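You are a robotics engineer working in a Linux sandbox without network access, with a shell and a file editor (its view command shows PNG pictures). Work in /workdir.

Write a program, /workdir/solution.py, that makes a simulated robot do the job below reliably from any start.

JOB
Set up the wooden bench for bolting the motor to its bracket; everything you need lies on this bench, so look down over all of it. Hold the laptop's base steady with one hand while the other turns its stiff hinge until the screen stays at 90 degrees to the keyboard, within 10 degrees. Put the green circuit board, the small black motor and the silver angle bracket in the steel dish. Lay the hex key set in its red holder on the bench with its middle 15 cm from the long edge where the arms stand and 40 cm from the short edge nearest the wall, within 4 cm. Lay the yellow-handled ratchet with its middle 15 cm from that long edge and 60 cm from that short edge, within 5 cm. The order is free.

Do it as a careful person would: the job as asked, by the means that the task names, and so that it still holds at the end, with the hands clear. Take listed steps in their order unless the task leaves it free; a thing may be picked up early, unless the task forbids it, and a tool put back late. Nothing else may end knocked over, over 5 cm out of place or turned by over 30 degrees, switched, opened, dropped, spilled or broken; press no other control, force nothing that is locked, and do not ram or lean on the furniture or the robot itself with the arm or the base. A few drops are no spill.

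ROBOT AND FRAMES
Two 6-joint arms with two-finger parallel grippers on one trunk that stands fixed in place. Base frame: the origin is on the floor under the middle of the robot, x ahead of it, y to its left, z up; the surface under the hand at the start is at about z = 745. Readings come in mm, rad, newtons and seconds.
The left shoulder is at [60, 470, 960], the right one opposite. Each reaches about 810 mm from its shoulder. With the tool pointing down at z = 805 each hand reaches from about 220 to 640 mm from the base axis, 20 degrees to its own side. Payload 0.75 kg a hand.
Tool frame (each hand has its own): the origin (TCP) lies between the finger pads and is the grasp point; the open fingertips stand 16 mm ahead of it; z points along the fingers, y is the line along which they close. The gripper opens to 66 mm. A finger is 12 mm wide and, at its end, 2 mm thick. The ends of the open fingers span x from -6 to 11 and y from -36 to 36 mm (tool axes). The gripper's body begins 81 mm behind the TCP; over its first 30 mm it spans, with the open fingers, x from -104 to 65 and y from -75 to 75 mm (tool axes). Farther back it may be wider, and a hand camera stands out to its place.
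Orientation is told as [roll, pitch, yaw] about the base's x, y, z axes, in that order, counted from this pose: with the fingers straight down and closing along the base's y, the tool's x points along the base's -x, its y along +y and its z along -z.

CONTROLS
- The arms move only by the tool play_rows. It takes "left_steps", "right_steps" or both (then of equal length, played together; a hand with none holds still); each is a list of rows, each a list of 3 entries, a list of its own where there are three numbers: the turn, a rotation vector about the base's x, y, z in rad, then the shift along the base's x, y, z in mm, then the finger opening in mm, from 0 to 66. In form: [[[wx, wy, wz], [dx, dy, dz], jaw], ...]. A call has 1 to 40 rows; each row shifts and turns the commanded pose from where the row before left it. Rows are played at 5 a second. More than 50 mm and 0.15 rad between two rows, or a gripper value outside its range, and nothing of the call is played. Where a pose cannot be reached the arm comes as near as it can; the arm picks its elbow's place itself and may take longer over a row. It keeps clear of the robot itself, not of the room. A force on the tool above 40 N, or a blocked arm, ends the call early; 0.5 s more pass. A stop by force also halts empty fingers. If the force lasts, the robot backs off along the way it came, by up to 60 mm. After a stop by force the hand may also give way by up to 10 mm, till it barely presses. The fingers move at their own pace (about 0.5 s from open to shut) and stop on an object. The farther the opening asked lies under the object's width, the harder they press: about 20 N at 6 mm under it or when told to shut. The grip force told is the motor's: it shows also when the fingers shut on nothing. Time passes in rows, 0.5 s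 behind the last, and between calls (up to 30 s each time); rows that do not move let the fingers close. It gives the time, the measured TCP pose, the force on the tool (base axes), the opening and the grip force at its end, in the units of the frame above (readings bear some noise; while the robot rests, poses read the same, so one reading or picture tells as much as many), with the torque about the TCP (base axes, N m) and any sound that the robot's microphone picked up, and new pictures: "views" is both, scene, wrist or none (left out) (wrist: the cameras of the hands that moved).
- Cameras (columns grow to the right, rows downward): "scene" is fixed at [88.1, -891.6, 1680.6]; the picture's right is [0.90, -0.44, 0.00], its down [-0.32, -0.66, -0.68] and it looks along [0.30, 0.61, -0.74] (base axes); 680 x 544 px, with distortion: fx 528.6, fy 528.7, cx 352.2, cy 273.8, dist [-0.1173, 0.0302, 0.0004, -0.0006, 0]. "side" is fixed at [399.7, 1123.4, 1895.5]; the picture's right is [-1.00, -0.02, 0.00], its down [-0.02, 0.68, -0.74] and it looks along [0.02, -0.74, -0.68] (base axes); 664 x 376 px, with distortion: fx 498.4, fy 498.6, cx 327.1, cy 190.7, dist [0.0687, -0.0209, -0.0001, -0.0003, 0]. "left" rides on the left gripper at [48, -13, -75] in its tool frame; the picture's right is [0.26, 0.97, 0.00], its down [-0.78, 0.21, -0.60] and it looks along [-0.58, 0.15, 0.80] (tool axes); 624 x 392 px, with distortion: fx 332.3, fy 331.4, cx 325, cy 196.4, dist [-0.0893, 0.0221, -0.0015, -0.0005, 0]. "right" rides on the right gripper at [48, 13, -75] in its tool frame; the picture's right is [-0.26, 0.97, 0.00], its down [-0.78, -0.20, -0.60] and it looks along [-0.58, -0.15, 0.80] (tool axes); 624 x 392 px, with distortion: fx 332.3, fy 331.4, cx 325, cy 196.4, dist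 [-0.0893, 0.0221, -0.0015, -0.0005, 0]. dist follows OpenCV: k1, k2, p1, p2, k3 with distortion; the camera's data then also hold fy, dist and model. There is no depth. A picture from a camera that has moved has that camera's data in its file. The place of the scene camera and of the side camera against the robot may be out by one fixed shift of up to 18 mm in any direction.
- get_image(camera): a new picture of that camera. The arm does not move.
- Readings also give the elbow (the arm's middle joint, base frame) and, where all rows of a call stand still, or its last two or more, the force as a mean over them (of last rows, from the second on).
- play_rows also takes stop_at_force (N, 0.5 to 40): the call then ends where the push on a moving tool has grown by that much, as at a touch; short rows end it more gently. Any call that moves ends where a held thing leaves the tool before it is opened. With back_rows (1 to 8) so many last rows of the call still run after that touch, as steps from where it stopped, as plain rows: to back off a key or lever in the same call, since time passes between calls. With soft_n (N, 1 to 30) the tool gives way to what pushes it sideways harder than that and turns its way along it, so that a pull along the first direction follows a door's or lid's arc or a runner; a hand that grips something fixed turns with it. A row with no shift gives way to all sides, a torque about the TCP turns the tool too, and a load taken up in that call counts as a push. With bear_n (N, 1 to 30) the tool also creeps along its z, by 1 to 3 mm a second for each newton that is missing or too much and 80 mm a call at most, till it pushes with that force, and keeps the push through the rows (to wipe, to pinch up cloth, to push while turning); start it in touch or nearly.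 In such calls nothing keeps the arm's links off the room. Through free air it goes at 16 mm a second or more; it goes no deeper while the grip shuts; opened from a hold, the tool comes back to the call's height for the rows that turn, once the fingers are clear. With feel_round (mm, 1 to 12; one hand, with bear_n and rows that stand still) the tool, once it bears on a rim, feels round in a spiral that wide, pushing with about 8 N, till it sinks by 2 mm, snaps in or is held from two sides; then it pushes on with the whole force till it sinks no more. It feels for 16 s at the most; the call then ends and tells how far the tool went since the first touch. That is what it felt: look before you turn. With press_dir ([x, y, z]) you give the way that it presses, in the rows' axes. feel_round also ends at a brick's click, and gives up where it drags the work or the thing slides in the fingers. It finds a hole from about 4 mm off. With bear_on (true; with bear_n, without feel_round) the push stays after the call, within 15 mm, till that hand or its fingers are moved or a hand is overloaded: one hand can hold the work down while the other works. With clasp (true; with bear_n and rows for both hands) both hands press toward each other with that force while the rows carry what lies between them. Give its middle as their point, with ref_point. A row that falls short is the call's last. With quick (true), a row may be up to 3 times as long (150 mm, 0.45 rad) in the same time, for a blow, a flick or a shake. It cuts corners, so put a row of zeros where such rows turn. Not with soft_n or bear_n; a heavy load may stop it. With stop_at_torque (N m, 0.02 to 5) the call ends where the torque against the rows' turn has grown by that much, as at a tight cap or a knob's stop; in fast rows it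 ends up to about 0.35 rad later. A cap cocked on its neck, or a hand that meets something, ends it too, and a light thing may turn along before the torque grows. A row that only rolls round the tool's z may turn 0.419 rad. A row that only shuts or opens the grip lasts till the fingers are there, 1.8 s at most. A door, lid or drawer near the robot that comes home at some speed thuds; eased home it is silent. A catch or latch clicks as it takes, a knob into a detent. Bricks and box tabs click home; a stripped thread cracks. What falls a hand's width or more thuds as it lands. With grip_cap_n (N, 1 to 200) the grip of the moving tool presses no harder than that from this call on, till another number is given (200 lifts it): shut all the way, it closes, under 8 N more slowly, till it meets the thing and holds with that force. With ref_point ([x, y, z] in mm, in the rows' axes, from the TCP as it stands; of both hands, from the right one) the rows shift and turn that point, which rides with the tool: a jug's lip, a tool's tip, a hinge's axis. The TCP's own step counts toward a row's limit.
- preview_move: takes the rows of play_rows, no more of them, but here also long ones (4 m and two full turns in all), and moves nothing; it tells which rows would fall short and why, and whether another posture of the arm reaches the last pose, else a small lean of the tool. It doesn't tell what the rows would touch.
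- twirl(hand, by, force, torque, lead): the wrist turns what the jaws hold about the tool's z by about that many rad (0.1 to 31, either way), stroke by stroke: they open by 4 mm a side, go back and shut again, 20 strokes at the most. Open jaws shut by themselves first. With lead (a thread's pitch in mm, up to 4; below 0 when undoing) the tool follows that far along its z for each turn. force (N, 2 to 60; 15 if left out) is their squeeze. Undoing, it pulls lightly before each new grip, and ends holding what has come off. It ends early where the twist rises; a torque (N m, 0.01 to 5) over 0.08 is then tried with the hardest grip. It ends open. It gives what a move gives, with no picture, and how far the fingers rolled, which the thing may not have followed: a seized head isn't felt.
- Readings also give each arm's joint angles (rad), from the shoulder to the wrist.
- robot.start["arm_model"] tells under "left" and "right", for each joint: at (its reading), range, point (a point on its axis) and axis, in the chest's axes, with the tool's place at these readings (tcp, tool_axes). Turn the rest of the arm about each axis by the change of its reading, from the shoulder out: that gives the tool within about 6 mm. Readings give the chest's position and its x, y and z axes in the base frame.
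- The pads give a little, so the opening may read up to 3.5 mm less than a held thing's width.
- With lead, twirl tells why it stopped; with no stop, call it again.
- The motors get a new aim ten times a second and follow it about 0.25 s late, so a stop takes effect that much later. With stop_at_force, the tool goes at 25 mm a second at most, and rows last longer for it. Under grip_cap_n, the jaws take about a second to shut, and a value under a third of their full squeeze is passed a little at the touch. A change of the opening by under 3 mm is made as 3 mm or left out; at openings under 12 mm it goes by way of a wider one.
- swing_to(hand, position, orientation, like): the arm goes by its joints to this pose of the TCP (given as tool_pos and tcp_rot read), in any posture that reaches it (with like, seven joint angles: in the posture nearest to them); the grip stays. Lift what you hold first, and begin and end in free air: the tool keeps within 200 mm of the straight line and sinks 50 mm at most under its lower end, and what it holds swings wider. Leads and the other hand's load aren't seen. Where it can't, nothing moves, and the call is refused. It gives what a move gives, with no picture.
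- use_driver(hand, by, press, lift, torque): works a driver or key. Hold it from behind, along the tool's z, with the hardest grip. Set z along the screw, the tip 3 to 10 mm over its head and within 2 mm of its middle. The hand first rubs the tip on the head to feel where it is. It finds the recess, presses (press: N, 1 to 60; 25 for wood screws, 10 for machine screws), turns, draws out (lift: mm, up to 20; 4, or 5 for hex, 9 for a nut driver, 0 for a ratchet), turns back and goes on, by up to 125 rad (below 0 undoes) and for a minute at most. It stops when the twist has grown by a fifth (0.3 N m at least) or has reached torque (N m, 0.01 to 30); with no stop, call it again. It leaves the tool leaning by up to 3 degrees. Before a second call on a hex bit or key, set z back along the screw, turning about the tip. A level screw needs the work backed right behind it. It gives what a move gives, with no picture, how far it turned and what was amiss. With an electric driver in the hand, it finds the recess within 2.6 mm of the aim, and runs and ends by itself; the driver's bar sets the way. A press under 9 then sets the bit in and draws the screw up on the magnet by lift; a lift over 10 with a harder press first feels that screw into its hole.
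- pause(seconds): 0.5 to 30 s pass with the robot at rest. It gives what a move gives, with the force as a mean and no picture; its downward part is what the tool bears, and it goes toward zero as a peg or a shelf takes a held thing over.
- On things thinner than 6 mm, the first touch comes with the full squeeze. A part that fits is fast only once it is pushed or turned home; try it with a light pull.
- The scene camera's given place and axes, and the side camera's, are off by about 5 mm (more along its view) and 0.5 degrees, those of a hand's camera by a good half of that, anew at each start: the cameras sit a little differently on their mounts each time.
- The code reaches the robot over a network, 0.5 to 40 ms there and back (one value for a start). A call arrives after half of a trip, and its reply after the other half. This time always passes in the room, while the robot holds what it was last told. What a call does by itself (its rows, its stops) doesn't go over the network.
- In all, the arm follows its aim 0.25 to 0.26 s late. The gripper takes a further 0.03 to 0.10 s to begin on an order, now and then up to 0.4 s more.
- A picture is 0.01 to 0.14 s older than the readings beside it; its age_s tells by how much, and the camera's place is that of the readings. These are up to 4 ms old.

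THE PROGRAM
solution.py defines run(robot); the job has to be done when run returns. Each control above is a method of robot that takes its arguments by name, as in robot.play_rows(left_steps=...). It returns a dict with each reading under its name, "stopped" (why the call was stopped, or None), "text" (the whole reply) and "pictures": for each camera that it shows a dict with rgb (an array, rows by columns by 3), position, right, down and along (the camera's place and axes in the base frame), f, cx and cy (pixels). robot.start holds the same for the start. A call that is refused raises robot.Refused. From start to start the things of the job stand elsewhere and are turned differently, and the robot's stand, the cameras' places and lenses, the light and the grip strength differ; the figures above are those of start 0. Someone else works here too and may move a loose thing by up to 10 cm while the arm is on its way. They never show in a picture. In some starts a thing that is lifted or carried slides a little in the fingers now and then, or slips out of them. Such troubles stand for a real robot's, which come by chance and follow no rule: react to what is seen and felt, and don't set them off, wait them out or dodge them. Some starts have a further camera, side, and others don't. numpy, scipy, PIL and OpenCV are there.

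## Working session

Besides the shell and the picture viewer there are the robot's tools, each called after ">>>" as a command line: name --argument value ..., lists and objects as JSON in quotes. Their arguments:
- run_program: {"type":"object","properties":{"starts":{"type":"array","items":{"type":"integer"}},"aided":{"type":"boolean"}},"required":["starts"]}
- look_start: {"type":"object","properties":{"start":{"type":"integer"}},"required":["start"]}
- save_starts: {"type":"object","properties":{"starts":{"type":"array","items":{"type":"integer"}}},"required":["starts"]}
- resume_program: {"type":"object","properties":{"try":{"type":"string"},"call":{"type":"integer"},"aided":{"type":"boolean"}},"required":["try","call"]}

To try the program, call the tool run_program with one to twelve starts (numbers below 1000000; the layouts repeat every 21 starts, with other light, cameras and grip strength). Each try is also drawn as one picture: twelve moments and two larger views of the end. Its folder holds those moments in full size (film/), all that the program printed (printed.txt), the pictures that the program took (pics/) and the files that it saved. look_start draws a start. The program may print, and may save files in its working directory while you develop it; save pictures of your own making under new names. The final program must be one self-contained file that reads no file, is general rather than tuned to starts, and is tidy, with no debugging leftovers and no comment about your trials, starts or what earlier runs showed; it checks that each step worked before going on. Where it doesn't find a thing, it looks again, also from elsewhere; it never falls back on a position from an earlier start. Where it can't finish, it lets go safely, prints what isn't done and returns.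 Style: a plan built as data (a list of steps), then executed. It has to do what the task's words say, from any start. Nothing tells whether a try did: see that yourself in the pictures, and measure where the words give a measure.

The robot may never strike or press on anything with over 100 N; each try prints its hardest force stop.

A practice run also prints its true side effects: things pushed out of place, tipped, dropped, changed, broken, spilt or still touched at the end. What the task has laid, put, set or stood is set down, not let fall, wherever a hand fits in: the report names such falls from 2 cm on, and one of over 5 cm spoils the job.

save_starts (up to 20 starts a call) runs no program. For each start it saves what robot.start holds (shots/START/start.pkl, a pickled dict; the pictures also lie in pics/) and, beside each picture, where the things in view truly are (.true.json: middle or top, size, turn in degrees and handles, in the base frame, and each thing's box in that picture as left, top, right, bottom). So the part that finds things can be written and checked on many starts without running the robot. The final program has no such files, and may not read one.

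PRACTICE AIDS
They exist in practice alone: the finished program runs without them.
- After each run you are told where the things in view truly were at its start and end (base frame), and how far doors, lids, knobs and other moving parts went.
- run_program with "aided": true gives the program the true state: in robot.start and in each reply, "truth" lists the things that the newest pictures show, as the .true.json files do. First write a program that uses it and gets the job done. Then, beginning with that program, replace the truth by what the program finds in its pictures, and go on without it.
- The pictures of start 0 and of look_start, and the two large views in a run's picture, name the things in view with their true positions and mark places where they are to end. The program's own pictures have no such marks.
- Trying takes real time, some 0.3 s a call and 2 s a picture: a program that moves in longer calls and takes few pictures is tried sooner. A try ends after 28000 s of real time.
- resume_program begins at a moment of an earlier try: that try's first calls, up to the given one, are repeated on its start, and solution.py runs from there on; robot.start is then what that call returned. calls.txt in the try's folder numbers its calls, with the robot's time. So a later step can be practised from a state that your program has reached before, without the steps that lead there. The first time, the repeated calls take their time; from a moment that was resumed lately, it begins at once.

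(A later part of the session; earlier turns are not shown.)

```bash
cd /workdir && sed -n 900,1400p solution.py
```

```text
        self.jaw = jaw
        self.rest(3)

    def trace(self, corners, pace, pressing=False, **options):
        """Moves through these joint angles, `pace` mm a row, aiming ahead of each joint's play."""
        path = [self.joints]
        for corner in corners:
            count = 2 + int(np.abs(corner - path[-1]) @ JOINT_SWEEP / 6)
            path.extend(np.linspace(path[-1], corner, count)[1:])
        lags = [self.lag]
        for step in np.diff(path, axis=0):
            most = np.maximum(JOINT_PLAY, lags[-1] * np.sign(step))
            ahead = np.minimum(lags[-1] * np.sign(step) + 10 * np.abs(step), most)
            lags.append(np.where(step == 0, lags[-1], ahead * np.sign(step)))
        aims = np.add(path, lags)
        pos, rot, _ = self.forward(aims)
        rows = np.r_[0, np.cumsum(np.maximum(length(np.diff(pos, axis=0)) / pace,
                                             length(turn_between(rot[:-1], rot[1:])) / 0.13) + 1e-6)]
        marks = np.linspace(0, rows[-1], int(rows[-1]) + 2)
        marks = np.r_[0, marks[1] / 3, marks[1:-1], marks[-1] - marks[1] / 3, marks[-1], marks[-1]]
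        pos, rot, _ = self.forward(np.transpose([np.interp(marks, rows, aim) for aim in aims.T]))
        stopped = self.play(zip(turn_between(rot[:-1], rot[1:]), np.diff(pos, axis=0)), **options)
        self.lag = aims[-1] - self.joints if pressing else lags[-1].clip(-JOINT_PLAY, JOINT_PLAY)
        self.lag *= not stopped
        if len(self.load) and self.width < 0.4 * self.held:
            raise Slipped(f"what the {self.side} hand held has slipped")
        if stopped:
            raise Stopped(f"the {self.side} hand was stopped: {stopped}")

    def line(self, pos, rot=None, pace=14.0, **options):
        """Moves straight to a true pose."""
        here, axes = self.pose
        twist = np.zeros(3) if rot is None else turn_between(axes, rot)
        share = np.linspace(0, 1, 2 + int(length(pos - here) / 15 + length(twist) / 0.1))[1:, None]
        joints, slack = self.solve(here + share * (pos - here), turn(share * twist) @ axes)
        if slack[-1] < -15:
            raise Trouble(f"the {self.side} hand does not reach {np.round(pos)}")
        self.trace(joints, pace, **options)

    def settle(self, pos, rot, within=2.0, moves=4):
        """Takes up what the soft joints leave of a move."""
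        for _ in range(moves):
            if length(self.pose[0] - pos) < within:
                return
            with suppress(Stopped):     # at full stretch the joints' friction can pass for a touch
                self.line(pos, rot)

    def approach(self, pos, rot, offsets, pace=10.0):
        """Closes in by stages, each of which takes up the last one's miss without turning back."""
        for offset in offsets:
            self.line(pos + offset, rot, pace)

    def lower(self, pos, rot):
        """Lowers the load to this pose, and a little on unless something bears it."""
        try:
            for depth in (3, 9):
                self.line(pos - depth * UP, rot, 7, pressing=True)
                if self.pose[0][2] > pos[2] - depth + 3:
                    return
        except Stopped:
            if self.pose[0][2] > pos[2] + 12:
                raise

    def push(self, pos, rot, way, far):
        """Pushes so far beyond this place, by short stages that keep the soft arm on its line."""
        stops = 0
        for _ in range(int(far / 5) + 10):
            off = self.pose[0] - pos
            if off @ way > far - 3 or stops > 3:
                return
            rise = np.clip(off[2] + 1, 0, 4)        # a push that bears down makes things stick
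            try:
                self.line(pos + min(off @ way + 15, far + 5) * way + rise * UP, rot, 5, pressing=True)
            except Stopped:
                stops += 1

    def let_go(self):
        """Lowers whatever still hangs in the fingers till something bears it, and opens them."""
        for _ in range(6 if len(self.load) and self.width > EMPTY else 0):
            high = self.pose[0][2]
            self.rest(15, bear_n=4, press_dir=[0, 0, -1])
            if high - self.pose[0][2] < 20:
                break
        self.load = NO_LOAD
        self.grip(min(OPEN, self.width + 12))

    def travel(self, joints, solids):
        """Goes to these joint angles by a clear way; with a load, or after a stop, more slowly."""
        def attempt(pace):
            self.trace(self.route(self.joints, joints, max(self.jaw, self.width), solids)[1:], pace)

        try:
            attempt(26.0 if len(self.load) else 42.0)
        except Stopped:
            attempt(14.0)

    def go(self, pos, rot, solids):
        joints, slack = self.solve(pos, rot)
        if slack < -6:
            raise Trouble(f"the {self.side} hand does not reach {np.round(pos)}")
        self.travel(joints, solids)


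# ------------------------------------------------------------------ planning the laptop

UPRIGHT = np.pi / 2
BENCH_TOP = solid((-500, -1500, 0), (1500, 1500, BENCH_Z))
# Bare places on the base, clear of the keys, the touchpad and the power button, and how clear.
BARE_DECK = np.array([(u, v, min(178 - abs(u), v - 23, 125 - v))
                      for u, v in grid((-164, -145, -105, 112, 145, 164), (36, 55, 85, 110))]
                     + [(164, -95, 5), (150, -95, 5)])


def lid_solid(laptop, angle):
    return solid((-LAPTOP_HALF[0], -4, -LID_HALF_THICK), (LAPTOP_HALF[0], LID_LENGTH, LID_HALF_THICK),
                 *lid_frame(laptop, angle))


def base_solid(laptop):
    return solid((*-LAPTOP_HALF, 0), (*LAPTOP_HALF, DECK), *frame(laptop))


def lid_contact(arm, laptop, angles, spot, rot, face):
    """TCP places at which the shut fingers just touch the lid's back (face 1) or front (-1)."""
    hinge, axes = lid_frame(laptop, angles)
    pos = hinge + rotate(axes, spot) - FINGERTIP * rot[..., 2]
    fingers = arm.tool_balls(SHUT)[:FINGER_BALLS]
    local = ((pos - hinge)[..., None, :] + fingers[:, :3] @ inverse(rot)) @ axes
    beside = np.hypot((np.abs(local[..., 0]) - LAPTOP_HALF[0]).clip(0),
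                      (local[..., 1] - LID_LENGTH).clip(0))
    depth = np.sqrt((fingers[:, 3] ** 2 - beside ** 2).clip(0)) + LID_HALF_THICK - face * local[..., 2]
    back_off = np.where(beside < fingers[:, 3], depth, 0).max(-1)
    return pos + face * back_off[..., None] * axes[..., 2], back_off


def hold_options(arm, laptop, sweep, solids):
    """Ways (merit, pos, rot, joints) to press on the palm rest, clear of the turning lid."""
    spot, lean, toward, spin = grid(range(len(BARE_DECK)), rad([0, 20, 35, 44, 50, 55, 59, 62]),
                                    rad([0, 12, -12, 25, -25, 40, -40, 60, -60]), rad([0, 40, -40, 90, -90])).T
    origin, axes = frame(laptop)
    place, inset = BARE_DECK[spot.astype(int), :2], BARE_DECK[spot.astype(int), 2]
    tip = origin + np.c_[place, np.full(len(place), DECK + 2)] @ axes.T
    rot = leaning(lean, heading(tip - arm.shoulder) + toward, spin)
    pos = tip - FINGERTIP * rot[..., 2]
    joints, slack = arm.solve(pos[:, None] + np.outer([-8, 0, 50], UP), rot[:, None])
    merit = 0.5 * slack.min(1).clip(max=25) + 0.8 * inset.clip(max=30) - 12 * lean - 2 * np.abs(spin)
    ok = slack.min(1) > 2
    gap = arm.clearance(joints[ok, 1:], SHUT, solids + [lid_solid(laptop, a) for a in sweep]).min(1)
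    palm = arm.gaps(joints[ok, 1], SHUT, [base_solid(laptop), BENCH_TOP])[:, FINGER_BALLS:].min(1)
    gap = np.minimum(gap, palm + 12)
    merit[~ok] = -np.inf
    merit[ok] += np.where(gap > 0, gap.clip(max=35), -np.inf)
    return [(merit[i], pos[i], rot[i], joints[i, 1]) for i in best_first(merit, 60)]


def push_options(arm, laptop, sweep, face, solids):
    """Ways (merit, spot, rot, joints) to push the lid through the sweep near its top edge."""
    along, lean, toward, spin = grid(np.linspace(-155, 155, 7), rad([0, 20, 35, 50, 65, 80]),
                                     rad(np.arange(-90, 91, 22.5)), rad([0, 90, -90, 165])).T
    spot = np.c_[along, np.full(len(along), LID_LENGTH - 30), np.zeros(len(along))]
    hinge, axes = lid_frame(laptop, np.mean(sweep))
    rot = leaning(lean, heading(hinge + spot @ axes.T - arm.shoulder) + toward, spin)
    angles = np.r_[sweep[0] + face * 0.16, sweep]
    pos, back_off = lid_contact(arm, laptop, angles, spot[:, None], rot[:, None], face)
    joints, slack = arm.solve(pos, rot[:, None])
    merit = 0.5 * slack.min(1).clip(max=25) - 0.7 * back_off[:, 1:].max(1) - 2 * np.abs(spin)
    merit -= 0.25 * (np.abs(along) - 110).clip(0)
    ok = (slack.min(1) > 2) & (back_off[:, 1:].max(1) < 28)
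    gap = arm.clearance(joints[ok], SHUT, solids + [base_solid(laptop), BENCH_TOP]).min(1)
    for k, angle in enumerate(np.r_[sweep[0], sweep]):
        gaps = arm.gaps(joints[ok, k], SHUT, [lid_solid(laptop, angle)])
        gap = np.minimum(gap, gaps[:, FINGER_BALLS if k else 0:].min(1) + 8)
    merit[~ok] = -np.inf
    merit[ok] += np.where(gap > 8, gap.clip(max=35), -np.inf)
    return [(merit[i], spot[i], rot[i], joints[i]) for i in best_first(merit, 120)]


def plan_lid(arms, laptop, solids):
    """Chooses which hand holds the base and where, and where the other pushes the lid."""
    face = 1 if laptop[LID] > UPRIGHT else -1
    sweep = np.linspace(laptop[LID], UPRIGHT - face * rad(3), 5)
    best, best_merit = None, -np.inf
    for holder, pusher in (arms, arms[::-1]):
        pushes = push_options(pusher, laptop, sweep, face, solids)
        if not pushes:
            continue
        push_merit = np.array([push[0] for push in pushes])
        middles, radii = pusher.balls(np.array([push[3] for push in pushes]), SHUT)
        for merit, pos, rot, joints in hold_options(holder, laptop, sweep, solids):
            if merit + push_merit[0] + 30 <= best_merit:
                break
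            gap = (distance(middles, holder.as_solids(joints, SHUT)) - radii).min((1, 2))
            total = merit + push_merit + np.where(gap > 5, gap.clip(max=30), -np.inf)
            if total.max() > best_merit:
                _, spot, push_rot, _ = pushes[total.argmax()]
                best, best_merit = (holder, pos, rot, pusher, spot, push_rot, face), total.max()
    if best is None:
        raise Stuck("no way to reach the laptop with both hands")
    return best


def plan_slide(arms, thing, spots, shift, solids):
    """Hand and tool pose for sliding a thing by a level push of the fingertips at one of the spots."""
    if min(thing.slid(share * shift).gap_to(solids) for share in (0.25, 0.5, 0.75, 1)) < 12:
        raise Stuck(f"something lies in the way of the {thing.shape.name}")
    lean, toward, spin, spot = grid(rad([0, 10, 20, 28, 35, 44, 50, 55]), rad(range(-80, 81, 20)),
                                    rad(range(-90, 91, 45)), range(len(spots))).T
    way, tip = shift / length(shift), spots[spot.astype(int)] + 7 * UP
    stations = np.array([50 * UP - 22 * way, -22 * way, 0 * way, shift + 5 * way])
    options = []
    for arm in arms:
        rot = leaning(lean, heading(tip - arm.shoulder) + toward, spin)
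        digs_in = (rot[..., 2] @ way).clip(0)       # fingers that point ahead bend down under the push
        pos = tip - FINGERTIP * rot[..., 2] + np.outer(14 * digs_in, UP)
        joints, slack = arm.solve(pos[:, None] + stations, rot[:, None])
        before = arm.gaps(joints[:, :3], SHUT, thing.solids())
        after = arm.gaps(joints[:, 3], SHUT, thing.slid(shift).solids())
        gap = np.min([before[:, :2].min((1, 2)) + 15,
                      np.minimum(before[:, 2], after)[:, FINGER_BALLS:].min(1),
                      arm.gaps(joints[:, 1], SHUT, [BENCH_TOP])[:, FINGER_BALLS:].min(1) + 15,
                      arm.clearance(joints, SHUT, solids).min(1)], 0)
        merit = np.minimum(gap, 2 * slack.min(1)).clip(max=35)
        merit = np.where(merit > 5, merit - 14 * lean - 25 * digs_in - 2 * np.abs(spin) - 4 * spot, -np.inf)
        options += [(merit[i], arm, pos[i], rot[i]) for i in best_first(merit, 1)]
    if not options:
        raise Stuck(f"no way to reach the side of the {thing.shape.name}")
    return max(options, key=itemgetter(0))[1:]
# ------------------------------------------------------------------ planning to move a thing

LOOK = np.array([28.0, 0.0, -85.0])     # tool axes: from here the hand's camera sees the grasp point
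HOVER = np.array([0.0, 0.0, -38.0])

Grasp = namedtuple("Grasp", "pos rot width merit")


def grasps(shape):
    """All ways to take a thing, as arrays in its own axes."""
    which, flip, lean, roll = grid(range(len(shape.grips)), (0, np.pi),
                                   rad([0, 14, -14, 27, -27, 40, -40]), rad([0, 12, -12])).T
    point, closing, width, tips = (np.array(entry)[which.astype(int)] for entry in zip(*shape.grips))
    rot = about(2, rad(closing - 90) + flip) @ about(1, lean) @ about(0, roll) @ TOOL_DOWN
    lowest = (rot[:, 2, ::2] @ FINGER[:, :3:2].T - FINGER[:, 3]).min(1) - np.abs(roll) * width / 2
    slide = (tips - lowest - point[:, 2]) / rot[:, 2, 2]
    return Grasp(point + slide[:, None] * rot[..., 2], rot, width, -14 * lean ** 2 - 120 * np.abs(roll))


def tool_at(pose, grasp):
    origin, axes = frame(pose)
    return origin + rotate(axes, grasp.pos), axes @ grasp.rot


def raised(pose):
    """How far a thing is lifted from this pose; over the dish it is more."""
    return np.where(on_dish(pose), 86.0 - pose[..., LIFT], 42.0)


def opening(width, taking):
    return min(OPEN, width + (26 if taking else 9))


def comfort(gap):
    """Merit of a clearance: it rises fast at first, and a touch rules a choice out."""
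    return np.where(gap > 0, -45 * np.exp(-gap.clip(0) / 9), -np.inf)


def rate(arm, shape, poses, solids, taking, wanted=0.0):
    """Merit of each grasp (columns) for taking a thing at, or putting it to, each pose (rows)."""
    ways = grasps(shape)
    merit = wanted + ways.merit / 2 + np.zeros((len(poses), 1))
    rows, columns = np.nonzero(np.isfinite(merit))
    pos, rot = tool_at(poses[rows], Grasp(*(entry[columns] for entry in ways)))
    stations = [pos + UP * raised(poses[rows, None]), pos]
    stations += [pos + rot @ way for way in (HOVER / 2, HOVER, LOOK)]
    joints, slack = arm.solve(np.stack(stations, 1), rot[:, None])
    slack = slack.min(1)
    ok = slack > 0
    merit[rows, columns] += np.where(ok, -14 * np.exp(-slack.clip(0) / 12), -np.inf)
    if solids and ok.any():
        middles, radii = arm.balls(joints[ok], opening(ways.width.max(), taking))
        above = (middles[..., 2] - radii)[..., FINGER_BALLS:].min((1, 2)) - BENCH_Z
        gap = (distance(middles, solids, 90) - radii).min((1, 2))
        merit[rows[ok], columns[ok]] += comfort(np.minimum(gap, above))
    return merit


def room_for(shape, poses, bench, solids, wanted):
    """Merit of bench poses by their distance from other things and from the bench's edges."""
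    origin, axes = frame(poses)
    points = origin[:, None] + Thing(shape).points(25) @ inverse(axes)
    middle, edges = frame(bench.pose)
    inside = (BENCH_HALF - np.abs((points - middle) @ edges)[..., :2]).min(2)
    return comfort((np.minimum(distance(points, solids), 3 * inside).min(1) - 6) * 20 / wanted)


def bench_poses(spots, turns):
    spot, yaw = grid(range(len(spots)), np.arange(turns) * 2 * np.pi / turns).T
    return np.c_[spots[spot.astype(int)], 0 * yaw, yaw, 0 * yaw]


def packed(shape, middle, board):
    """Poses in the dish: the motor beside the board, the bracket on the board's heat sink."""
    origin, axes = frame(board)
    aside = (np.r_[middle, 0] - origin) @ axes[:, 1]
    side, yaws = np.copysign(1, aside), np.arange(4) * np.pi / 2
    if shape is MOTOR:
        spots = np.tile([-1.5, side * np.clip(abs(aside) + 28, 35, 44), 0], (4, 1))
    else:
        spots = [-3, -6 * side, HEAT_SINK_TOP] - about(2, yaws) @ BRACKET_BALANCE
    return np.c_[board[:3] + spots @ axes.T, board[YAW] + yaws, 0 * yaws]


def mistrust(arm, thing):
    """For each grasp of the thing, how much it is like those that have failed this arm."""
    pos, rot = tool_at(thing.pose, grasps(thing.shape))
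    return sum(15 * np.exp(-(length(pos - where) / 40) ** 2 - (length(turn_between(rot, how)) / 0.3) ** 2)
               for where, how in arm.failures)


def plan_move(arms, thing, places, place_merit, bench, solids):
    """Hand, grasp and place for taking a thing to one of the places, or else to where a hand can."""
    def best(merits, poses):
        side, row, column = np.unravel_index(np.argmax(merits), merits.shape)
        return arms[side], Grasp(*(entry[column] for entry in grasps(shape))), poses[row]

    def rates(poses, taking, wanted, solids=solids):
        return np.array([rate(arm, shape, poses, solids, taking, one) for arm, one in zip(arms, wanted)])

    def relays(spots, solids):
        first, second = (rates(spots, taking, np.where(far_end > far_end.max() - 14, far_end, -np.inf), solids)
                         for taking, far_end in ((False, take), (True, put.max(1))))
        return first + second.max((0, 2))[:, None]

    shape = thing.shape
    take = rates(thing.pose[None], True, [-mistrust(arm, thing) for arm in arms])
    put = rates(places, False, [place_merit[:, None]] * 2)
    direct = take + put
    if direct.max() < take.max() + put.max() - 22:
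        spots = bench_poses(grid(np.arange(240, 441, 25), np.arange(-125, 126, 25)), 12)
        room = room_for(shape, spots, bench, solids, 60)
        chosen = best_first(room + relays(spots, []).max((0, 2)), 24)
        relay = relays(spots[chosen], solids) + room[chosen, None]
        if relay.max(initial=-np.inf) - 20 > direct.max():
            return best(relay, spots[chosen])
    if not np.isfinite(direct.max()):
        raise Stuck(f"no way to reach the {shape.name} and its place")
    return best(direct, places)


# ------------------------------------------------------------------ what the robot knows of the bench

LOOSE = (DISH, HEX_KEYS, BOARD, RATCHET, MOTOR, BRACKET)
CONVINCING = (0.42, 0.32, 0.2)      # the merit a picture must give a find, in each round of looking
UNEXPLORED = solid((180, -1500, 0), (1500, 1500, 1015))


def spread(radians, mm):
    """Spreads for the pose of a camera."""
    return np.repeat([radians, mm], 3)


class Workplace:
    """The two hands, and the things as the pictures have last shown them."""

    def __init__(self, robot):
        self.robot = robot
        readings = dict(robot.start)
        self.hands = [Hand(robot, side, readings) for side in ("left", "right")]
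        self.things = {PLATFORM.name: Thing(PLATFORM)}
        self.contents = {}      # what lies in the dish, with poses counted from its middle
        self.mounts = {}        # of the fixed cameras
        self.lost = {}          # where things were that have to be looked for again
        self.blanks = []        # close pictures that did not show what they should have
        self.home = None        # where the laptop stood, if it has had to be slid
        self.belief = Belief({})
        for hand in self.hands:
            self.belief.admit(hand.fault, hand.fault_covariance())
        self.sights = {hand: self.hand_view(hand, robot.start) for hand in self.hands}

    def __getitem__(self, shape):
        return self.things[shape.name]

    def __contains__(self, shape):
        return shape.name in self.things or shape.name in self.contents

    def note(self, thing, mm=5.0):
        self.forget(thing.shape)
        self.lost.pop(thing.shape.name, None)
        if on_dish(thing.pose):
            self.contents[thing.shape.name] = Thing(thing.shape, thing.pose - self.dish_place)
        else:
            self.things[thing.shape.name] = thing
            self.belief.admit(thing, np.diag(leeway(thing.shape, mm) ** 2))

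    def forget(self, shape):
        self.contents.pop(shape.name, None)
        self.belief.drop(self.things.pop(shape.name, None))

    def lose(self, shape, place):
        self.forget(shape)
        self.lost[shape.name] = place[:2]

    @property
    def dish_place(self):
        return self[DISH].pose * [1, 1, 0, 0, 0]

    def in_dish(self, name):
        return Thing(self.contents[name].shape, self.contents[name].pose + self.dish_place)

    def known(self, *without):
        names = [shape.name for shape in without]
        return [thing for name, thing in self.things.items() if name not in names]

    def solids(self, *without):
        things = self.known(*without) + [self.in_dish(name) for name in self.contents if DISH in self]
        return [one for thing in things for one in thing.solids()] + [UNEXPLORED] * (LAPTOP not in self)

    def other(self, hand):
        return self.hands[hand is self.hands[0]]

    def obstacles(self, hand):
        """What a hand must keep clear of; a load may tip and hang lower than it was taken."""
        other, loose = self.other(hand), self.solids(PLATFORM, BENCH, LAPTOP) if len(hand.load) else []
        taller = [one._replace(middle=one.middle + 22 * UP) for one in loose]
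        return self.solids() + taller + other.as_solids(other.joints, other.width)

    def park(self, *hands):
        for hand in hands or self.hands:
            if np.abs(hand.joints - PARKED).max() > 0.1:
                hand.travel(PARKED, self.obstacles(hand))

    # ---- pictures

    def covered(self, view):
        for hand in self.hands:
            middles, radii = hand.balls(hand.joints, hand.width)
            load = slice(FINGER_BALLS, FINGER_BALLS + len(hand.load))
            view.cover(middles, radii + 6 * (view.fault is None))
            view.cover(middles[load], radii[load], joined=True)
        return view

    def hand_view(self, hand, reply=None):
        """A picture of the hand's camera, whose place on the hand is set right by the fingers."""
        view = View((reply or self.robot.get_image(camera=hand.side))["pictures"][hand.side], hand.mount, hand)
        if hand.width > OPEN - 1 and hand.mount_merit.max() < 7:
            hand.mount_merit += finger_contrast(view)
            hand.mount.pose[3:] = MOUNT_SHIFTS[hand.mount_merit.argmax()]
        self.belief.loosen(hand.fault, FAULT_DRIFT)
        for thing in self.known(PLATFORM, BENCH, LAPTOP):
            self.belief.loosen(thing, leeway(thing.shape, 0.6))
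        return self.covered(view)

    def fixed_view(self, name):
        """A picture of a fixed camera, whose place is set right by the robot's own platform."""
        mount, platform = self.mounts.get(name, Error(6)), [self[PLATFORM]]
        view = self.covered(View(self.robot.get_image(camera=name)["pictures"][name], mount))
        if name not in self.mounts:
            Belief({mount: spread(0.01, 0)}).align([view], platform, platform)
            Belief({mount: spread(0.008, 10)}).fit([view], platform, platform, (8, 6, 4, 3))
            self.mounts[name] = mount
            self.belief.admit(mount, np.diag(spread(0.004, 4) ** 2))
        self.belief.loosen(mount, spread(0.0005, 0.5))
        return view

    def fixed_views(self):
        return [self.fixed_view(name) for name in ("scene", "side") if name in self.robot.start["pictures"]]

    def calibrate(self, hand):
        """Learns from the hand's picture of known things how its readings are out; None if not."""
        view, known = self.hand_view(hand), self.known()
        self.belief.align([view], known, known)
        return view if self.belief.fit([view], known, known, (12, 9, 7, 5, 4, 3), 0.3) else None

    def overview(self, hand, spots, wanted):
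        """Takes the hand to where its camera sees most of the wanted spots."""
        self.park(self.other(hand))
        out, toward, high, spin = grid((200, 280, 360, 440), hand.sign * rad(range(-15, 91, 15)),
                                       (1010, 1090), rad(range(-160, 161, 20))).T
        pos = hand.shoulder * [1, 1, 0] + np.c_[out * np.cos(toward), out * np.sin(toward), high]
        rot = leaning(0 * out, toward, spin)
        joints, slack = hand.solve(pos, rot)
        free = np.flatnonzero((slack > 5) & (hand.clearance(joints, OPEN, self.obstacles(hand)) > 45))
        if not len(free):
            raise Trouble(f"no place for the {hand.side} hand to look from")
        sight, tall = self.sights[hand], self.known(BENCH, *LOOSE)
        origin, axes = sight.carrier()
        eyes = pos + rot @ sight.eye
        worth = np.array([sight.shows(sight.project(origin + (spots - pos[i]) @ rot[i] @ axes.T))
                          * np.all([thing.met(spots, eyes[i]).min(0) > 1 for thing in tall], 0)
                          * ((eyes[i, 2] - BENCH_Z) / length(spots - eyes[i])).clip(max=0.8) ** 2
                          for i in free])
        best = (worth @ wanted).argmax()
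        wanted *= 1 - 1.2 * worth[best]
        hand.jaw = OPEN
        hand.travel(joints[free[best]], self.obstacles(hand))

    # ---- finding things

    def find_furniture(self, views):
        """Finds the bench and the laptop; what the fixed cameras do not show, the hands look for."""
        rim = self[PLATFORM].points(6) + BENCH_Z * UP
        for view in views:
```

```bash
cd /workdir && sed -n 1400,1872p solution.py
```

```text
        for view in views:
            view.cover(rim, np.full(len(rim), 8))
        ahead = grid(range(200, 900, 30), range(-600, 601, 30), [BENCH_Z])
        wanted = np.ones(len(ahead))
        for shape, reach in ((BENCH, (200, 350)), (LAPTOP, (350, 520))):
            middle = self[BENCH].pose[:3] if shape is LAPTOP else (540, 0, 0)
            for hand in self.hands * 2:
                fit, thing = locate(views, shape, middle, reach, self.known(shape))[0]
                if fit > 0.1:
                    break
                self.overview(hand, ahead, wanted)
                views.append(self.hand_view(hand))
            else:
                raise Stuck(f"the {shape.name} is not to be seen")
            self.note(thing, 10)
            self.belief.fit(views, [thing], self.known(), (6, 5, 4, 3))
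            self.belief.loosen(thing, leeway(shape, 3) * [1, 1, 0, 0.2, 0.3])

    def find_loose(self, views, shapes, least):
        """Finds these things on the bench; the motor and the bracket can pass for each other."""
        def rated(fit, thing, known):
            Belief({thing: leeway(thing.shape, 6)}).fit(views, [thing], known + [thing], (4, 3))
            return credit(views, fit, thing, known), thing

        def find(order, known):
            finds = []
            for shape in order:
                matches = locate(views, shape, self[BENCH].pose[:3] - [50, 0, 0], (330, 560), known)
                merit, thing = max((rated(*match, known) for match in matches), key=itemgetter(0))
                if merit > least * max(2, len(outlines(views, [thing], known + [thing]))):
                    finds.append((merit, thing))
                    known = known + [thing]
            return finds

        alike = [shape for shape in shapes if shape is MOTOR or shape is BRACKET]
        for _, thing in find(shapes[:len(shapes) - len(alike)], self.known()):
            self.note(thing)
        orders = [find(order, self.known()) for order in permutations(alike)]
        for _, thing in max(orders, key=lambda finds: sum(merit for merit, _ in finds)):
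            self.note(thing)

    def doubt(self, views):
        """Gives up the places of things that these pictures do not bear out."""
        for thing in self.known(PLATFORM, BENCH, LAPTOP):
            known = self.known(thing.shape)
            fit, match = search(views, thing.shape, [thing.pose], known, 3, 6)[0]
            if credit(views, fit, match, known) < 0.3 * len(outlines(views, [thing], self.known())):
                self.lose(thing.shape, thing.pose)

    def missing(self, shapes):
        return [shape for shape in shapes if shape not in self]

    def survey(self, rounds=3):
        """Looks over the bench from more and more places till everything is found."""
        self.park()
        views = self.fixed_views() + self.blanks
        if LAPTOP not in self:
            self.find_furniture(views)
        middle, axes = frame(self[BENCH].pose)
        spots = middle + grid(range(-305, 306, 30), range(-505, 506, 30), [10]) @ axes.T
        wanted = 1.0 * (np.min([length(spots - hand.shoulder) for hand in self.hands], 0) < 780)
        for place in self.lost.values():
            wanted[length(spots[:, :2] - place) < 110] *= 12
        for least in CONVINCING[:rounds]:
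            for hand in self.hands:
                for _ in range(3):
                    self.overview(hand, spots, wanted)
                    if view := self.calibrate(hand):
                        views.append(view)
                        break
            self.doubt(views)
            self.find_loose(views, self.missing(LOOSE), least)
            if not self.missing(LOOSE):
                return

    def need(self, *shapes):
        """Makes sure that the places of these things are known."""
        if self.missing(shapes + LOOSE):
            self.survey()
        for shape in self.missing(shapes):
            raise Stuck(f"the {shape.name} is not to be seen")

    def correct(self, views, found, others):
        """Settles a thing where it has been found again, and with it the cameras and the others."""
        thing = self[found.shape]
        off = found.pose - thing.pose
        off[YAW] = wrap(off[YAW], rad(thing.shape.period))
        self.belief.loosen(thing, 0.7 * np.abs(off))
        thing.pose = thing.pose + off
        self.belief.fit(views, others + [thing], self.known(), (9, 7, 5, 4, 3))

    def inspect(self, hand, shape):
        """Finds a thing afresh in the hand's own picture, and so relative to the fingers."""
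        view = self.hand_view(hand)
        self.belief.align([view], self.known(), self.known())
        merit, found = recognise(view, self[shape], 115, self.known(shape))
        if merit < 0.6:
            self.belief.revert()
            self.lose(shape, self[shape].pose)
            self.blanks.append(view)
            raise Trouble(f"the {shape.name} is not where it was")
        self.correct([view], found, self.known(shape))
        return view

    def measure(self, shape):
        """Finds a thing afresh near its last place with the fixed cameras; returns its pose."""
        views, known, poses = self.fixed_views(), self.known(shape), self[shape].pose[None]
        fit, found = locate(views, shape, poses[0, :3], 120, known)[0]
        if shape is LAPTOP:
            poses = np.vstack([poses, varied(poses[0] * [1, 1, 1, 1, 0], [0], np.arange(45, 140, 3))])
        if fit > 0.25:
            Belief({found: leeway(shape, 6)}).fit(views, [found], known + [found], (6, 4, 3))
            poses = np.vstack([poses, found.pose])
        self.correct(views, likeliest(views, shape, poses, known), [])
        return self[shape].pose


# ------------------------------------------------------------------ turning the screen

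def shifted(pose, other, mm, degrees):
    return length(pose[:2] - other[:2]) > mm or abs(wrap(pose[YAW] - other[YAW])) > rad(degrees)


def carried(point, pose, new_pose):
    """Where a point of a thing lies when the thing has this new pose."""
    (origin, axes), (new_origin, new_axes) = frame(pose), frame(new_pose)
    return new_origin + new_axes @ axes.T @ (point - origin)


def screen_is_upright(work):
    return LAPTOP in work and abs(work[LAPTOP].pose[LID] - UPRIGHT) < rad(7)


def put_aside(work, shape, lane):
    """Moves a thing to a free place near by, out of this lane."""
    here = work[shape].pose[:2]
    places = bench_poses(here + grid(*[np.arange(-200, 201, 25)] * 2), 8)
    merit = room_for(shape, places, work[BENCH], work.solids(shape, BENCH) + lane, 70)
    merit -= 0.06 * length(places[:, :2] - here) + 0.03 * np.abs(places[:, 0] - 330)
    chosen = best_first(merit, 120)
    move_thing(work, shape, places[chosen], merit[chosen])


def slide(work, shape, spots, shift):
    """Slides a thing over the bench, with the shut fingers at one of these spots beside it."""
    planned, way = work[shape].pose, shift / length(shift)
    hand, pos, rot = plan_slide(work.hands, work[shape], spots, shift, work.solids(shape, BENCH))
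    work.park(work.other(hand))
    hand.jaw = SHUT
    hand.go(pos - 22 * way + 50 * UP, rot, work.obstacles(hand))
    work.calibrate(hand)
    pos = carried(pos, planned, work[shape].pose)
    hand.approach(pos - 22 * way, rot, np.outer([28, 10, 0], UP))
    hand.settle(pos - 22 * way, rot, 5)
    try:
        hand.push(pos, rot, way, length(shift))
    finally:
        work.note(work[shape].slid(way * max((hand.pose[0] - pos) @ way, 0)), 10)
        hand.settle(hand.pose[0] - 22 * way, rot, 10)
        hand.settle(hand.pose[0] + 50 * UP, rot, 12)
        work.measure(shape)


def slide_laptop(work, travel):
    """Slides the laptop so far along its hinge, or first makes room for it and for the hand."""
    laptop = work[LAPTOP]
    origin, axes = frame(laptop.pose)
    way = np.sign(travel) * axes[:, 0]
    lane = [base_solid(laptop.slid(far * way).pose) for far in (-55, abs(travel) + 55)]
    for thing in work.known():
        if thing.shape.grips and thing.gap_to(lane) < 5:
            return put_aside(work, thing.shape, lane)
    if work.home is None:
        work.home = origin
    spots = origin - (LAPTOP_HALF[0] + 6) * way + np.outer(LAPTOP_BALANCE + np.array([0, 20, 40]), axes[:, 1])
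    slide(work, LAPTOP, spots, abs(travel) * way)


def bring_within_reach(work):
    laptop, solids = work[LAPTOP], work.solids(LAPTOP, BENCH)
    for travel in (15, -15, 30, -30, 45, -45, 60, -60, 75, -75):
        try:
            plan_lid(work.hands, laptop.slid(travel * frame(laptop.pose)[1][:, 0]).pose, solids)
        except Stuck:
            continue
        return slide_laptop(work, travel + np.copysign(8, travel))
    raise Stuck("no way to reach the laptop with both hands")


def laptop_is_home(work):
    return work.home is None or length(work[LAPTOP].pose[:2] - work.home[:2]) < 38


def slide_laptop_back(work):
    origin, axes = frame(work[LAPTOP].pose)
    travel = (work.home - origin) @ axes[:, 0]
    for share in (0.8, 0.6, 0.45):
        with suppress(Stuck):
            return slide_laptop(work, share * travel)
    raise Stuck("no way to reach the side of the laptop")


def turn_screen(work):
    """One hand presses on the palm rest while the other pushes the lid near its top edge."""
    work.need(LAPTOP)
    laptop, solids = work[LAPTOP].pose, work.solids(LAPTOP, BENCH)
    try:
        holder, pos, rot, pusher, spot, push_rot, face = plan_lid(work.hands, laptop, solids)
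    except Stuck:
        return bring_within_reach(work)

    def contact(*angles):
        return lid_contact(pusher, work[LAPTOP].pose, np.array(angles), spot, push_rot, face)[0]

    work.park(pusher)
    holder.jaw = pusher.jaw = SHUT
    holder.go(pos + 50 * UP, rot, work.obstacles(holder))
    if shifted(work.measure(LAPTOP), laptop, 14, 4):
        raise Trouble("the laptop is not where it was")
    work.calibrate(holder)
    pos = carried(pos, laptop, work[LAPTOP].pose)
    holder.approach(pos, rot, np.outer([28, 8], UP))
    holder.rest(10, bear_n=10, press_dir=[0, 0, -1], bear_on=True)
    if length(holder.pose[0] - pos) > 22:
        raise Trouble("the hand has not come to rest on the laptop's base")
    pusher.go(contact(laptop[LID] + face * 0.16)[0], push_rot, work.obstacles(pusher))
    work.calibrate(pusher)
    angle, miss = laptop[LID], np.zeros(3)
    for _ in range(3):
        path, _ = pusher.solve(contact(*np.linspace(angle, UPRIGHT, 8)) + miss, push_rot)
        pusher.trace(path, 8, pressing=True)
        angle = work.measure(LAPTOP)[LID]
        miss = pusher.pose[0] - contact(angle)[0]
        if face * (angle - UPRIGHT) < rad(4.5) or length(miss) > 45:
            break
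    pusher.settle(contact(UPRIGHT + face * 0.25)[0], push_rot, 12)
    work.park(pusher)
    holder.settle(pos + 50 * UP, rot, 12)
    work.park(holder)
    work.measure(LAPTOP)


# ------------------------------------------------------------------ moving things

def take(work, shape, hand, grasp):
    """Looks closely, grips and lifts; returns the grasp as it came out."""
    def look():
        work.inspect(hand, shape)
        if shifted(work[shape].pose, planned, 22, 14):
            raise Trouble(f"the {shape.name} lies otherwise than planned")
        return tool_at(work[shape].pose, grasp)

    planned = work[shape].pose
    work.park(work.other(hand))
    hand.jaw = OPEN
    pos, rot = tool_at(planned, grasp)
    hand.go(pos + rot @ LOOK, rot, work.obstacles(hand))
    pos, rot = look()
    hand.jaw = opening(grasp.width, True)
    hand.line(pos + rot @ HOVER * 1.15, rot)
    pos, rot = look()
    hand.approach(pos, rot, np.outer([0.55, 0.2, 0], rot @ HOVER))
    if length(hand.pose[0] - pos) > 12:
        raise Trouble(f"the {hand.side} hand does not get to the {shape.name}")
    hand.grip(SHUT)
    if not -5 < hand.width - grasp.width < 5 or hand.width < EMPTY:
        raise Trouble(f"the fingers have missed the {shape.name}: they are {hand.width:.0f} mm apart")
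    thing = work[shape]
    (pos, rot), (origin, axes) = hand.pose, frame(thing.pose)
    points = origin + thing.points(20) @ axes.T
    hand.load, hand.held = np.c_[(points - pos) @ rot, np.full(len(points), 3)], hand.width
    work.lose(shape, pos)
    work.blanks.clear()
    hand.settle(pos + UP * raised(thing.pose), rot, 12)
    return grasp._replace(pos=(pos - origin) @ axes)


def find_dish(work, hand, grasp, place):
    """Looks at the dish past the load, and follows it if it has been moved; returns the place."""
    for _ in range(2):
        before = work.dish_place
        work.inspect(hand, DISH)
        place = place + work.dish_place - before
        if length(work.dish_place - before) < 15:
            return place
        pos, rot = tool_at(place, grasp)
        hand.line(hand.pose[0] + 25 * UP)
        hand.go(pos + UP * (raised(place) + 15), rot, work.obstacles(hand))
    raise Trouble("the dish does not stay in one place")


def look_in_dish(work, shape, hand):
    view = work.inspect(hand, DISH)
    merit, found = recognise(view, work.in_dish(shape.name), 45, [])
    if merit < 0.7:
        raise Slipped(f"the {shape.name} is not to be seen in the dish")
    work.note(found)


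def put(work, shape, hand, grasp, place):
    """Carries the held thing to its place, sets it down there and looks at it."""
    pos, rot = tool_at(place, grasp)
    hand.go(pos + UP * raised(place), rot, work.obstacles(hand))
    if on_dish(place):
        place = find_dish(work, hand, grasp, place)
        pos, rot = tool_at(place, grasp)
    hand.approach(pos, rot, np.outer([0.6, 0.22], UP * raised(place)))
    hand.lower(pos, rot)
    if not on_dish(place) and hand.pose[0][2] > pos[2] + 13:
        raise Trouble(f"something lies where the {shape.name} is to go")
    hand.load = NO_LOAD
    hand.grip(opening(grasp.width, False))
    work.note(Thing(shape, place))
    hand.settle(hand.pose[0] + rot @ HOVER, rot, 15)
    hand.line(pos + rot @ LOOK, rot)
    hand.grip(OPEN)
    if on_dish(place):
        look_in_dish(work, shape, hand)
    else:
        work.inspect(hand, shape)


def trace_slip(work, shape, hand, grasp, place):
    """A thing that has slipped near the dish, and is nowhere on the bench, has fallen into the dish."""
    spot = hand.pose[0]
    work.lose(shape, spot)
    if on_dish(place) and DISH in work and length(spot[:2] - work.dish_place[:2]) < 130:
        back_off(work)
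        work.survey(2)
        if shape not in work:
            work.note(Thing(shape, place))
            pos, rot = tool_at(place, grasp)
            work.park(work.other(hand))
            hand.go(pos + rot @ LOOK, rot, work.obstacles(hand))
            look_in_dish(work, shape, hand)


def draw_nearer(work, shape):
    """Rakes a thing toward the nearer shoulder."""
    origin, axes = frame(work[shape].pose)
    middle = origin + axes @ shape.grips[0].point * [1, 1, 0]
    inward = min(((hand.shoulder - middle) * [1, 1, 0] for hand in work.hands), key=length)
    way = inward / length(inward)
    line = middle - np.outer(np.arange(150), way)
    behind = line[distance(line, work[shape].solids()) > 6][:1]
    slide(work, shape, behind, 70 * way)


def move_thing(work, shape, places, merit):
    """Takes a thing to the best of these places, or one leg of the way; else puts it back."""
    thing = work[shape]
    if all(length(thing.pose[:2] - hand.shoulder[:2]) > 590
           and rate(hand, shape, thing.pose[None], [], True).max() < -8 for hand in work.hands):
        with suppress(Stuck):
            return draw_nearer(work, shape)
    try:
        hand, grasp, place = plan_move(work.hands, thing, places, merit, work[BENCH], work.solids(shape, BENCH))
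    except Trouble:
        work.lose(shape, thing.pose)
        raise
    hand.failures.append(tool_at(thing.pose, grasp))
    grasp = take(work, shape, hand, grasp)
    hand.failures.pop()
    try:
        put(work, shape, hand, grasp, place)
    except Slipped:
        trace_slip(work, shape, hand, grasp, place)
        raise
    except Trouble:
        if len(hand.load):
            put(work, shape, hand, grasp, thing.pose)
        raise


def is_in_dish(work, shape):
    return shape.name in work.contents


def put_in_dish(work, shape):
    work.need(shape, DISH)
    middle = work[DISH].pose[:2]
    yaws = np.arange(24) * np.pi / 12
    boards = np.c_[about(2, yaws) @ [0, -16, DISH_FLOOR[1]] + np.r_[middle, 0], yaws, 0 * yaws]
    boards = np.vstack([boards, boards + np.pi * np.eye(5)[YAW]])
    if shape is BOARD:
        solids = work.solids(BENCH, BOARD, BRACKET, MOTOR)
        merit = [max(-60, *(rate(hand, MOTOR, packed(MOTOR, middle, board)[:2], solids, False).max()
                            for hand in work.hands)) for board in boards[:24]]
        move_thing(work, shape, boards, np.tile(merit, 2))
    elif is_in_dish(work, BOARD):
        places = packed(shape, middle, work.in_dish(BOARD.name).pose)
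        move_thing(work, shape, places, np.zeros(len(places)))
    else:
        raise Stuck("the circuit board has to go in first")


def bench_spot(work, from_long_edge, from_short_edge):
    """A place measured from the edge where the arms stand and from the wall's end of the bench."""
    middle, axes = frame(work[BENCH].pose)
    return (middle + axes @ [from_long_edge - BENCH_HALF[0], BENCH_HALF[1] - from_short_edge, 0])[:2]


def is_laid(work, shape, spot, within):
    return shape in work and length(work[shape].pose[:2] - bench_spot(work, *spot)) < 0.6 * within


def lay(work, shape, spot, within):
    work.need(shape)
    goal = bench_spot(work, *spot)
    places = bench_poses(goal + grid(*[np.array([0, -0.25, 0.25]) * within] * 2), 24)
    room = room_for(shape, places, work[BENCH], work.solids(shape, BENCH), 30)
    move_thing(work, shape, places, room - 0.7 * length(places[:, :2] - goal))


def back_off(work):
    """After trouble: sets down what is held, lets go, and draws back from whatever is near."""
    for hand in work.hands:
        if len(hand.load) or hand.clearance(hand.joints, hand.width, work.solids()) < 20:
            with suppress(Trouble):
                hand.let_go()
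                pos, rot = hand.pose
                hand.settle(pos + rot @ HOVER, rot, 12)


def review(work):
    """Takes the hands away and measures once more what has been set up."""
    work.park()
    for shape in (LAPTOP, HEX_KEYS, RATCHET):
        if shape in work:
            work.measure(shape)


# ------------------------------------------------------------------ the job

Step = namedtuple("Step", "text action check details")

PLAN = [
    Step("turn the laptop's screen to 90 degrees", turn_screen, screen_is_upright, {}),
    Step("leave the laptop where it stood", slide_laptop_back, laptop_is_home, {}),
    Step("put the circuit board in the dish", put_in_dish, is_in_dish, dict(shape=BOARD)),
    Step("put the motor in the dish", put_in_dish, is_in_dish, dict(shape=MOTOR)),
    Step("put the angle bracket in the dish", put_in_dish, is_in_dish, dict(shape=BRACKET)),
    Step("lay the hex key set at its place", lay, is_laid, dict(shape=HEX_KEYS, spot=(150, 400), within=40)),
    Step("lay the ratchet at its place", lay, is_laid, dict(shape=RATCHET, spot=(150, 600), within=50)),
]
PASSES, TRIES = 3, 12


def carry_out(work, step):
    tries = TRIES
    while tries > 0 and not step.check(work, **step.details):
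        tries -= 1
        try:
            step.action(work, **step.details)
        except Trouble as trouble:
            print(f"{step.text}: {trouble}")
            back_off(work)
            if isinstance(trouble, Stuck):
                tries -= 5


def run(robot):
    work = Workplace(robot)
    for _ in range(PASSES):
        for step in PLAN:
            carry_out(work, step)
        with suppress(Trouble):
            review(work)
        undone = {step.text for step in PLAN if not step.check(work, **step.details)}
        if not undone:
            return
    for text in sorted(undone):
        print(f"NOT DONE: {text}")
```

```bash
cd /workdir && cat dev/diag.py && for s in $(ls shots); do ls shots/$s/pics | grep -q side || echo "no side $s"; done | head; for r in runs/023* runs/024*; do ls $r/pics | grep -q side || echo "no side $r"; done; cat dev/held.py; cat dev/sh.py
```

```text
"""Dev wrapper: runs main with diagnostics against the truth (the program itself never sees it)."""
from tr import *
import main, time, functools, copy, copyreg, truth as _t
KEY={sh.name:k for k,sh in SH.items()}
def byname(n): return {s.name:s for s in [*SH.values(),PLATFORM]}[n]
copyreg.pickle(Shape,lambda s:(byname,(s.name,)))
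S=dict(T={},raw={},t0=time.time(),rd={},fit=0,pics=[],depth=0); LOG=[]; CALLS=[]
class Spy:
    def __init__(s,r): s.r=r; s.Refused=r.Refused; s.start=r.start; s.eat(r.start); s.n=0
    def eat(s,d):
        if d.get('truth'):
            for t in d['truth']: S['raw'][t['name']]=t
            S['T'].update(tothings(_t.poses(S['raw'])))
        if 'time' in d: S['rd']=d
    def __getattr__(s,n):
        def f(**k):
            d=getattr(s.r,n)(**k); s.eat(d); s.n+=1
            CALLS.append((n,k,{a:b for a,b in d.items() if a not in('pictures','truth')}))
            if n=='get_image': S['pics'].append(d['pictures'])
            if d.get('stopped'): P('   STOP',str(d['stopped'])[:110])
            if 'sound' in d.get('text',''): P('   SOUND',[l[:100] for l in d['text'].split('\n') if 'sound' in l])
            return d
        return f
OUT=[]
def P(*a):
    OUT.append(' '.join(map(str,[f"[{S['spy'].n if 'spy' in S else 0} {S['rd'].get('time',0):.0f}s]",*a])))
    if S.get('echo'): print(OUT[-1],flush=True)
def err(t):
    k=KEY.get(t.shape.name)
    if k not in S['T']: return f'{k and k[:3]}@{t.pose[0]:.0f},{t.pose[1]:.0f},{np.degrees(t.pose[3]):.0f}'+(f',lid{np.degrees(t.pose[4]):.0f}' if k=='laptop' else '')
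    d=t.pose-S['T'][k].pose; a=np.degrees(wrap(d[3],rad(t.shape.period))) if k!='dish' else 0
    return f"{k[:3]}:{d[0]:.0f},{d[1]:.0f},{a:.0f}°"+(f",lid{np.degrees(t.pose[4]):.0f}/{np.degrees(S['T'][k].pose[4]):.0f}" if k=='laptop' else '')+('!!' if length(d[:2])>20 or abs(a)>20 else '')
def raw(shape):
    t=S['raw'].get(_t.NAMES[KEY[shape.name]]); return t and (t['centre'],t['yaw'],t['tilt'],t['foot_top_z'])
def flt(h): return f"J{np.degrees(h.fault.pose[:6])} B{h.fault.pose[6:].round()}"
def snapshot(w):
    c=copy.copy(w); c.robot=None; c.sights=None
    memo={id(h.robot):None for h in w.hands}; memo[id(w.hands[0].readings)]={k:v for k,v in w.hands[0].readings.items() if k not in('pictures','truth','text')}
    hs=[]
    for h in w.hands: g=copy.copy(h); g.robot=None; hs.append(g)
    c.hands=hs; c.blanks=[]
    return copy.deepcopy(c,memo)
def wrapm(o,n,after,log=False):
    f=getattr(o,n)
    @functools.wraps(f)
    def g(*a,**k):
        if log:
            e=dict(call=n,work=snapshot(a[0]),args=[x.side if isinstance(x,Hand) else x for x in a[1:] if not isinstance(x,list)]); k0=len(S['pics'])
        try: r=f(*a,**k)
        finally:
            if log: e.update(pics=S['pics'][k0:],n=S['spy'].n,truth={k:t.pose.copy() for k,t in S['T'].items()},after=snapshot(a[0])); LOG.append(e)
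        after(r,*a,**k); return r
    setattr(o,n,g)
W=main.Workplace
def install(verbose):
    wrapm(W,'fixed_views',lambda *a:0,True)
    wrapm(W,'find_furniture',lambda r,w,v:P('furniture',len(v),err(w[BENCH]),err(w[LAPTOP])))
    wrapm(W,'find_loose',lambda r,w,v,sh,l:P('loose',len(v),*[err(w[s]) if s in w else s.name+':none' for s in sh]))
    wrapm(W,'measure',lambda r,w,s:P(' measure',err(w[s])),True)
    wrapm(main,'recognise',lambda r,v,e,re,k:S.update(fit=r[0]))
    wrapm(W,'inspect',lambda r,w,h,s:P('  inspect',h.side[0],err(w[s]),f"m {S['fit']:.2f} s {sharpness([r],[w[s]],w.known()):.2f}",flt(h) if verbose>1 else ''),True)
    wrapm(W,'calibrate',lambda r,w,h,*a:P('  calibrate',h.side[0],f'{sharpness([r],w.known(),w.known()):.2f}' if r else 'FAILED',flt(h),h.mount.pose[3:],err(w[BENCH]),err(w[LAPTOP])),True)
    wrapm(main,'plan_move',lambda m,*a:P('move',a[1].shape.name,m[0].side,'final' if (a[2]==m[2]).all(1).any() else 'relay',f'lean {np.degrees(np.arccos(-m[1].rot[2,2])):.0f} roll {np.degrees(m[1].rot[2,1]):.0f}',m[2][:3].round(),round(np.degrees(m[2][3]))))
    wrapm(main,'plan_lid',lambda m,*a:P('lid holder',m[0].side,m[1].round(),f'lean {np.degrees(np.arccos(-m[2][2,2])):.0f} spot',m[4],f'lean {np.degrees(np.arccos(-m[5][2,2])):.0f}'))
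    wrapm(main,'plan_slide',lambda m,a,t,sp,sh,so:P('slide',t.shape.name,m[0].side,sh.round(),m[1].round(),f'lean {np.degrees(np.arccos(-m[2][2,2])):.0f}',m[2][:,2].round(2),raw(t.shape)))
    wrapm(main,'slide',lambda m,w,s,*a:P(' slid',raw(s)))
    wrapm(Hand,'let_go',lambda m,h:P('  let go',h.side,h.pose[0].round(),h.width))
    wrapm(main,'take',lambda r,w,s,h,g:P(' took',f'w {h.width:.1f} off',r.pos-g.pos))
    wrapm(main,'put',lambda r,w,s,h,g,p:P(' put',raw(s)))
    if verbose>2:
        wrapm(Hand,'line',lambda r,h,pos,*a,**k:P('    line',h.side[0],'miss',h.pose[0]-pos,'F',h.reading('force')))
        wrapm(Hand,'grip',lambda r,h,j:P('    grip',j,h.width,h.pose[0]))
    def pr(*a): P('!!',*a); print(OUT[-1][:170])
    main.print=pr
def run(robot,verbose=1,scene_only=False):
    if scene_only: robot.start['pictures'].pop('side')
    S['spy']=Spy(robot)
    if robot.start.get('truth'):
        for k,t in true(which(robot)).items(): S['T'].setdefault(k,t)
    install(verbose)
    try: main.run(S['spy'])
    finally:
        P('end; cpu',round(time.process_time()),'wall',round(time.time()-S['t0'])); print(OUT[-1])
        open('log.txt','w').write('\n'.join(OUT)+'\n')
        pickle.dump((LOG,CALLS,robot.start),open('log.pkl','wb'))
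import cv2,json,numpy as np,glob,sys
ims=[]
for r in sorted(sum([glob.glob('/workdir/runs/'+p+'*') for p in sys.argv[1:]],[])):
    for f in sorted(glob.glob(r+'/pics/*_left.png')+glob.glob(r+'/pics/*_right.png')):
        im=cv2.imread(f); b,g,rr=im[:230,200:460].astype(int).transpose(2,0,1)
        gr=(g>rr*1.4+5)&(g>b*1.1)
        ys,xs=np.nonzero(gr)
        z=json.load(open(f[:-3]+'json'))['position'][2]
        if gr.sum()>5000 and np.percentile(xs,99)-np.percentile(xs,1)>150:
            c=im[0:260,180:480].copy(); cv2.putText(c,r[-12:]+' '+f.split('/')[-1][:5]+f' {z:.0f}',(3,250),0,.45,(0,255,255)); ims.append(c)
n=7
while len(ims)%n: ims.append(ims[0]*0)
cv2.imwrite('/workdir/dev/m.png',np.vstack([np.hstack(ims[i:i+n]) for i in range(0,len(ims),n)]))
"""sh.py RUN n n ... : draws the views logged at these call counts with the state that followed (b: before)"""
from diag import *
import diag
class Fake:
    def __init__(s,pics,start): s.pics=list(pics); s.start=start
    def get_image(s,camera): return {'pictures':s.pics.pop(0)}
def loadrun(run): return pickle.load(open(f'/workdir/runs/{run}/log.pkl','rb'))
def revive(e,start,which='work'):
    w=copy.deepcopy(e[which]); w.robot=Fake(e['pics'],start); S['T']={k:Thing(SH.get(k,PLATFORM),p) for k,p in e['truth'].items()}
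    return w,[{h.side:h for h in w.hands}.get(a,a) if isinstance(a,str) else a for a in e['args']]
def views(e,w):
    H={h.side:h for h in w.hands}
    return [w.covered(View(p,H[c].mount,H[c]) if c in H else View(p,w.mounts[c])) for d in e['pics'] for c,p in d.items()]
if __name__=='__main__':
    ims=[];lab=[]
    for a in sys.argv[1:]:
        if '_' in a: L,C,st=loadrun(a); continue
        es=[e for e in L if e['n']==int(a.rstrip('bt'))]; e=es[-1]
        w,_=revive(e,st,'work' if a[-1]=='b' else 'after')
        for v in views(e,w): ims.append(draw(v,list(S['T'].values()) if a[-1]=='t' else w.known(),2)); lab.append(a)
    mont(ims,3 if len(ims)>4 else 2,'/workdir/dev/m.png',624,lab)
```

```bash
cd /workdir && cp solution.py dev/solution_024.py && cat > solution.py <<'E'
import sys; sys.path.insert(0,'/workdir/dev')
import diag
def run(robot): diag.run(robot,2,scene_only=True)
E
```

```text
(no output)
```

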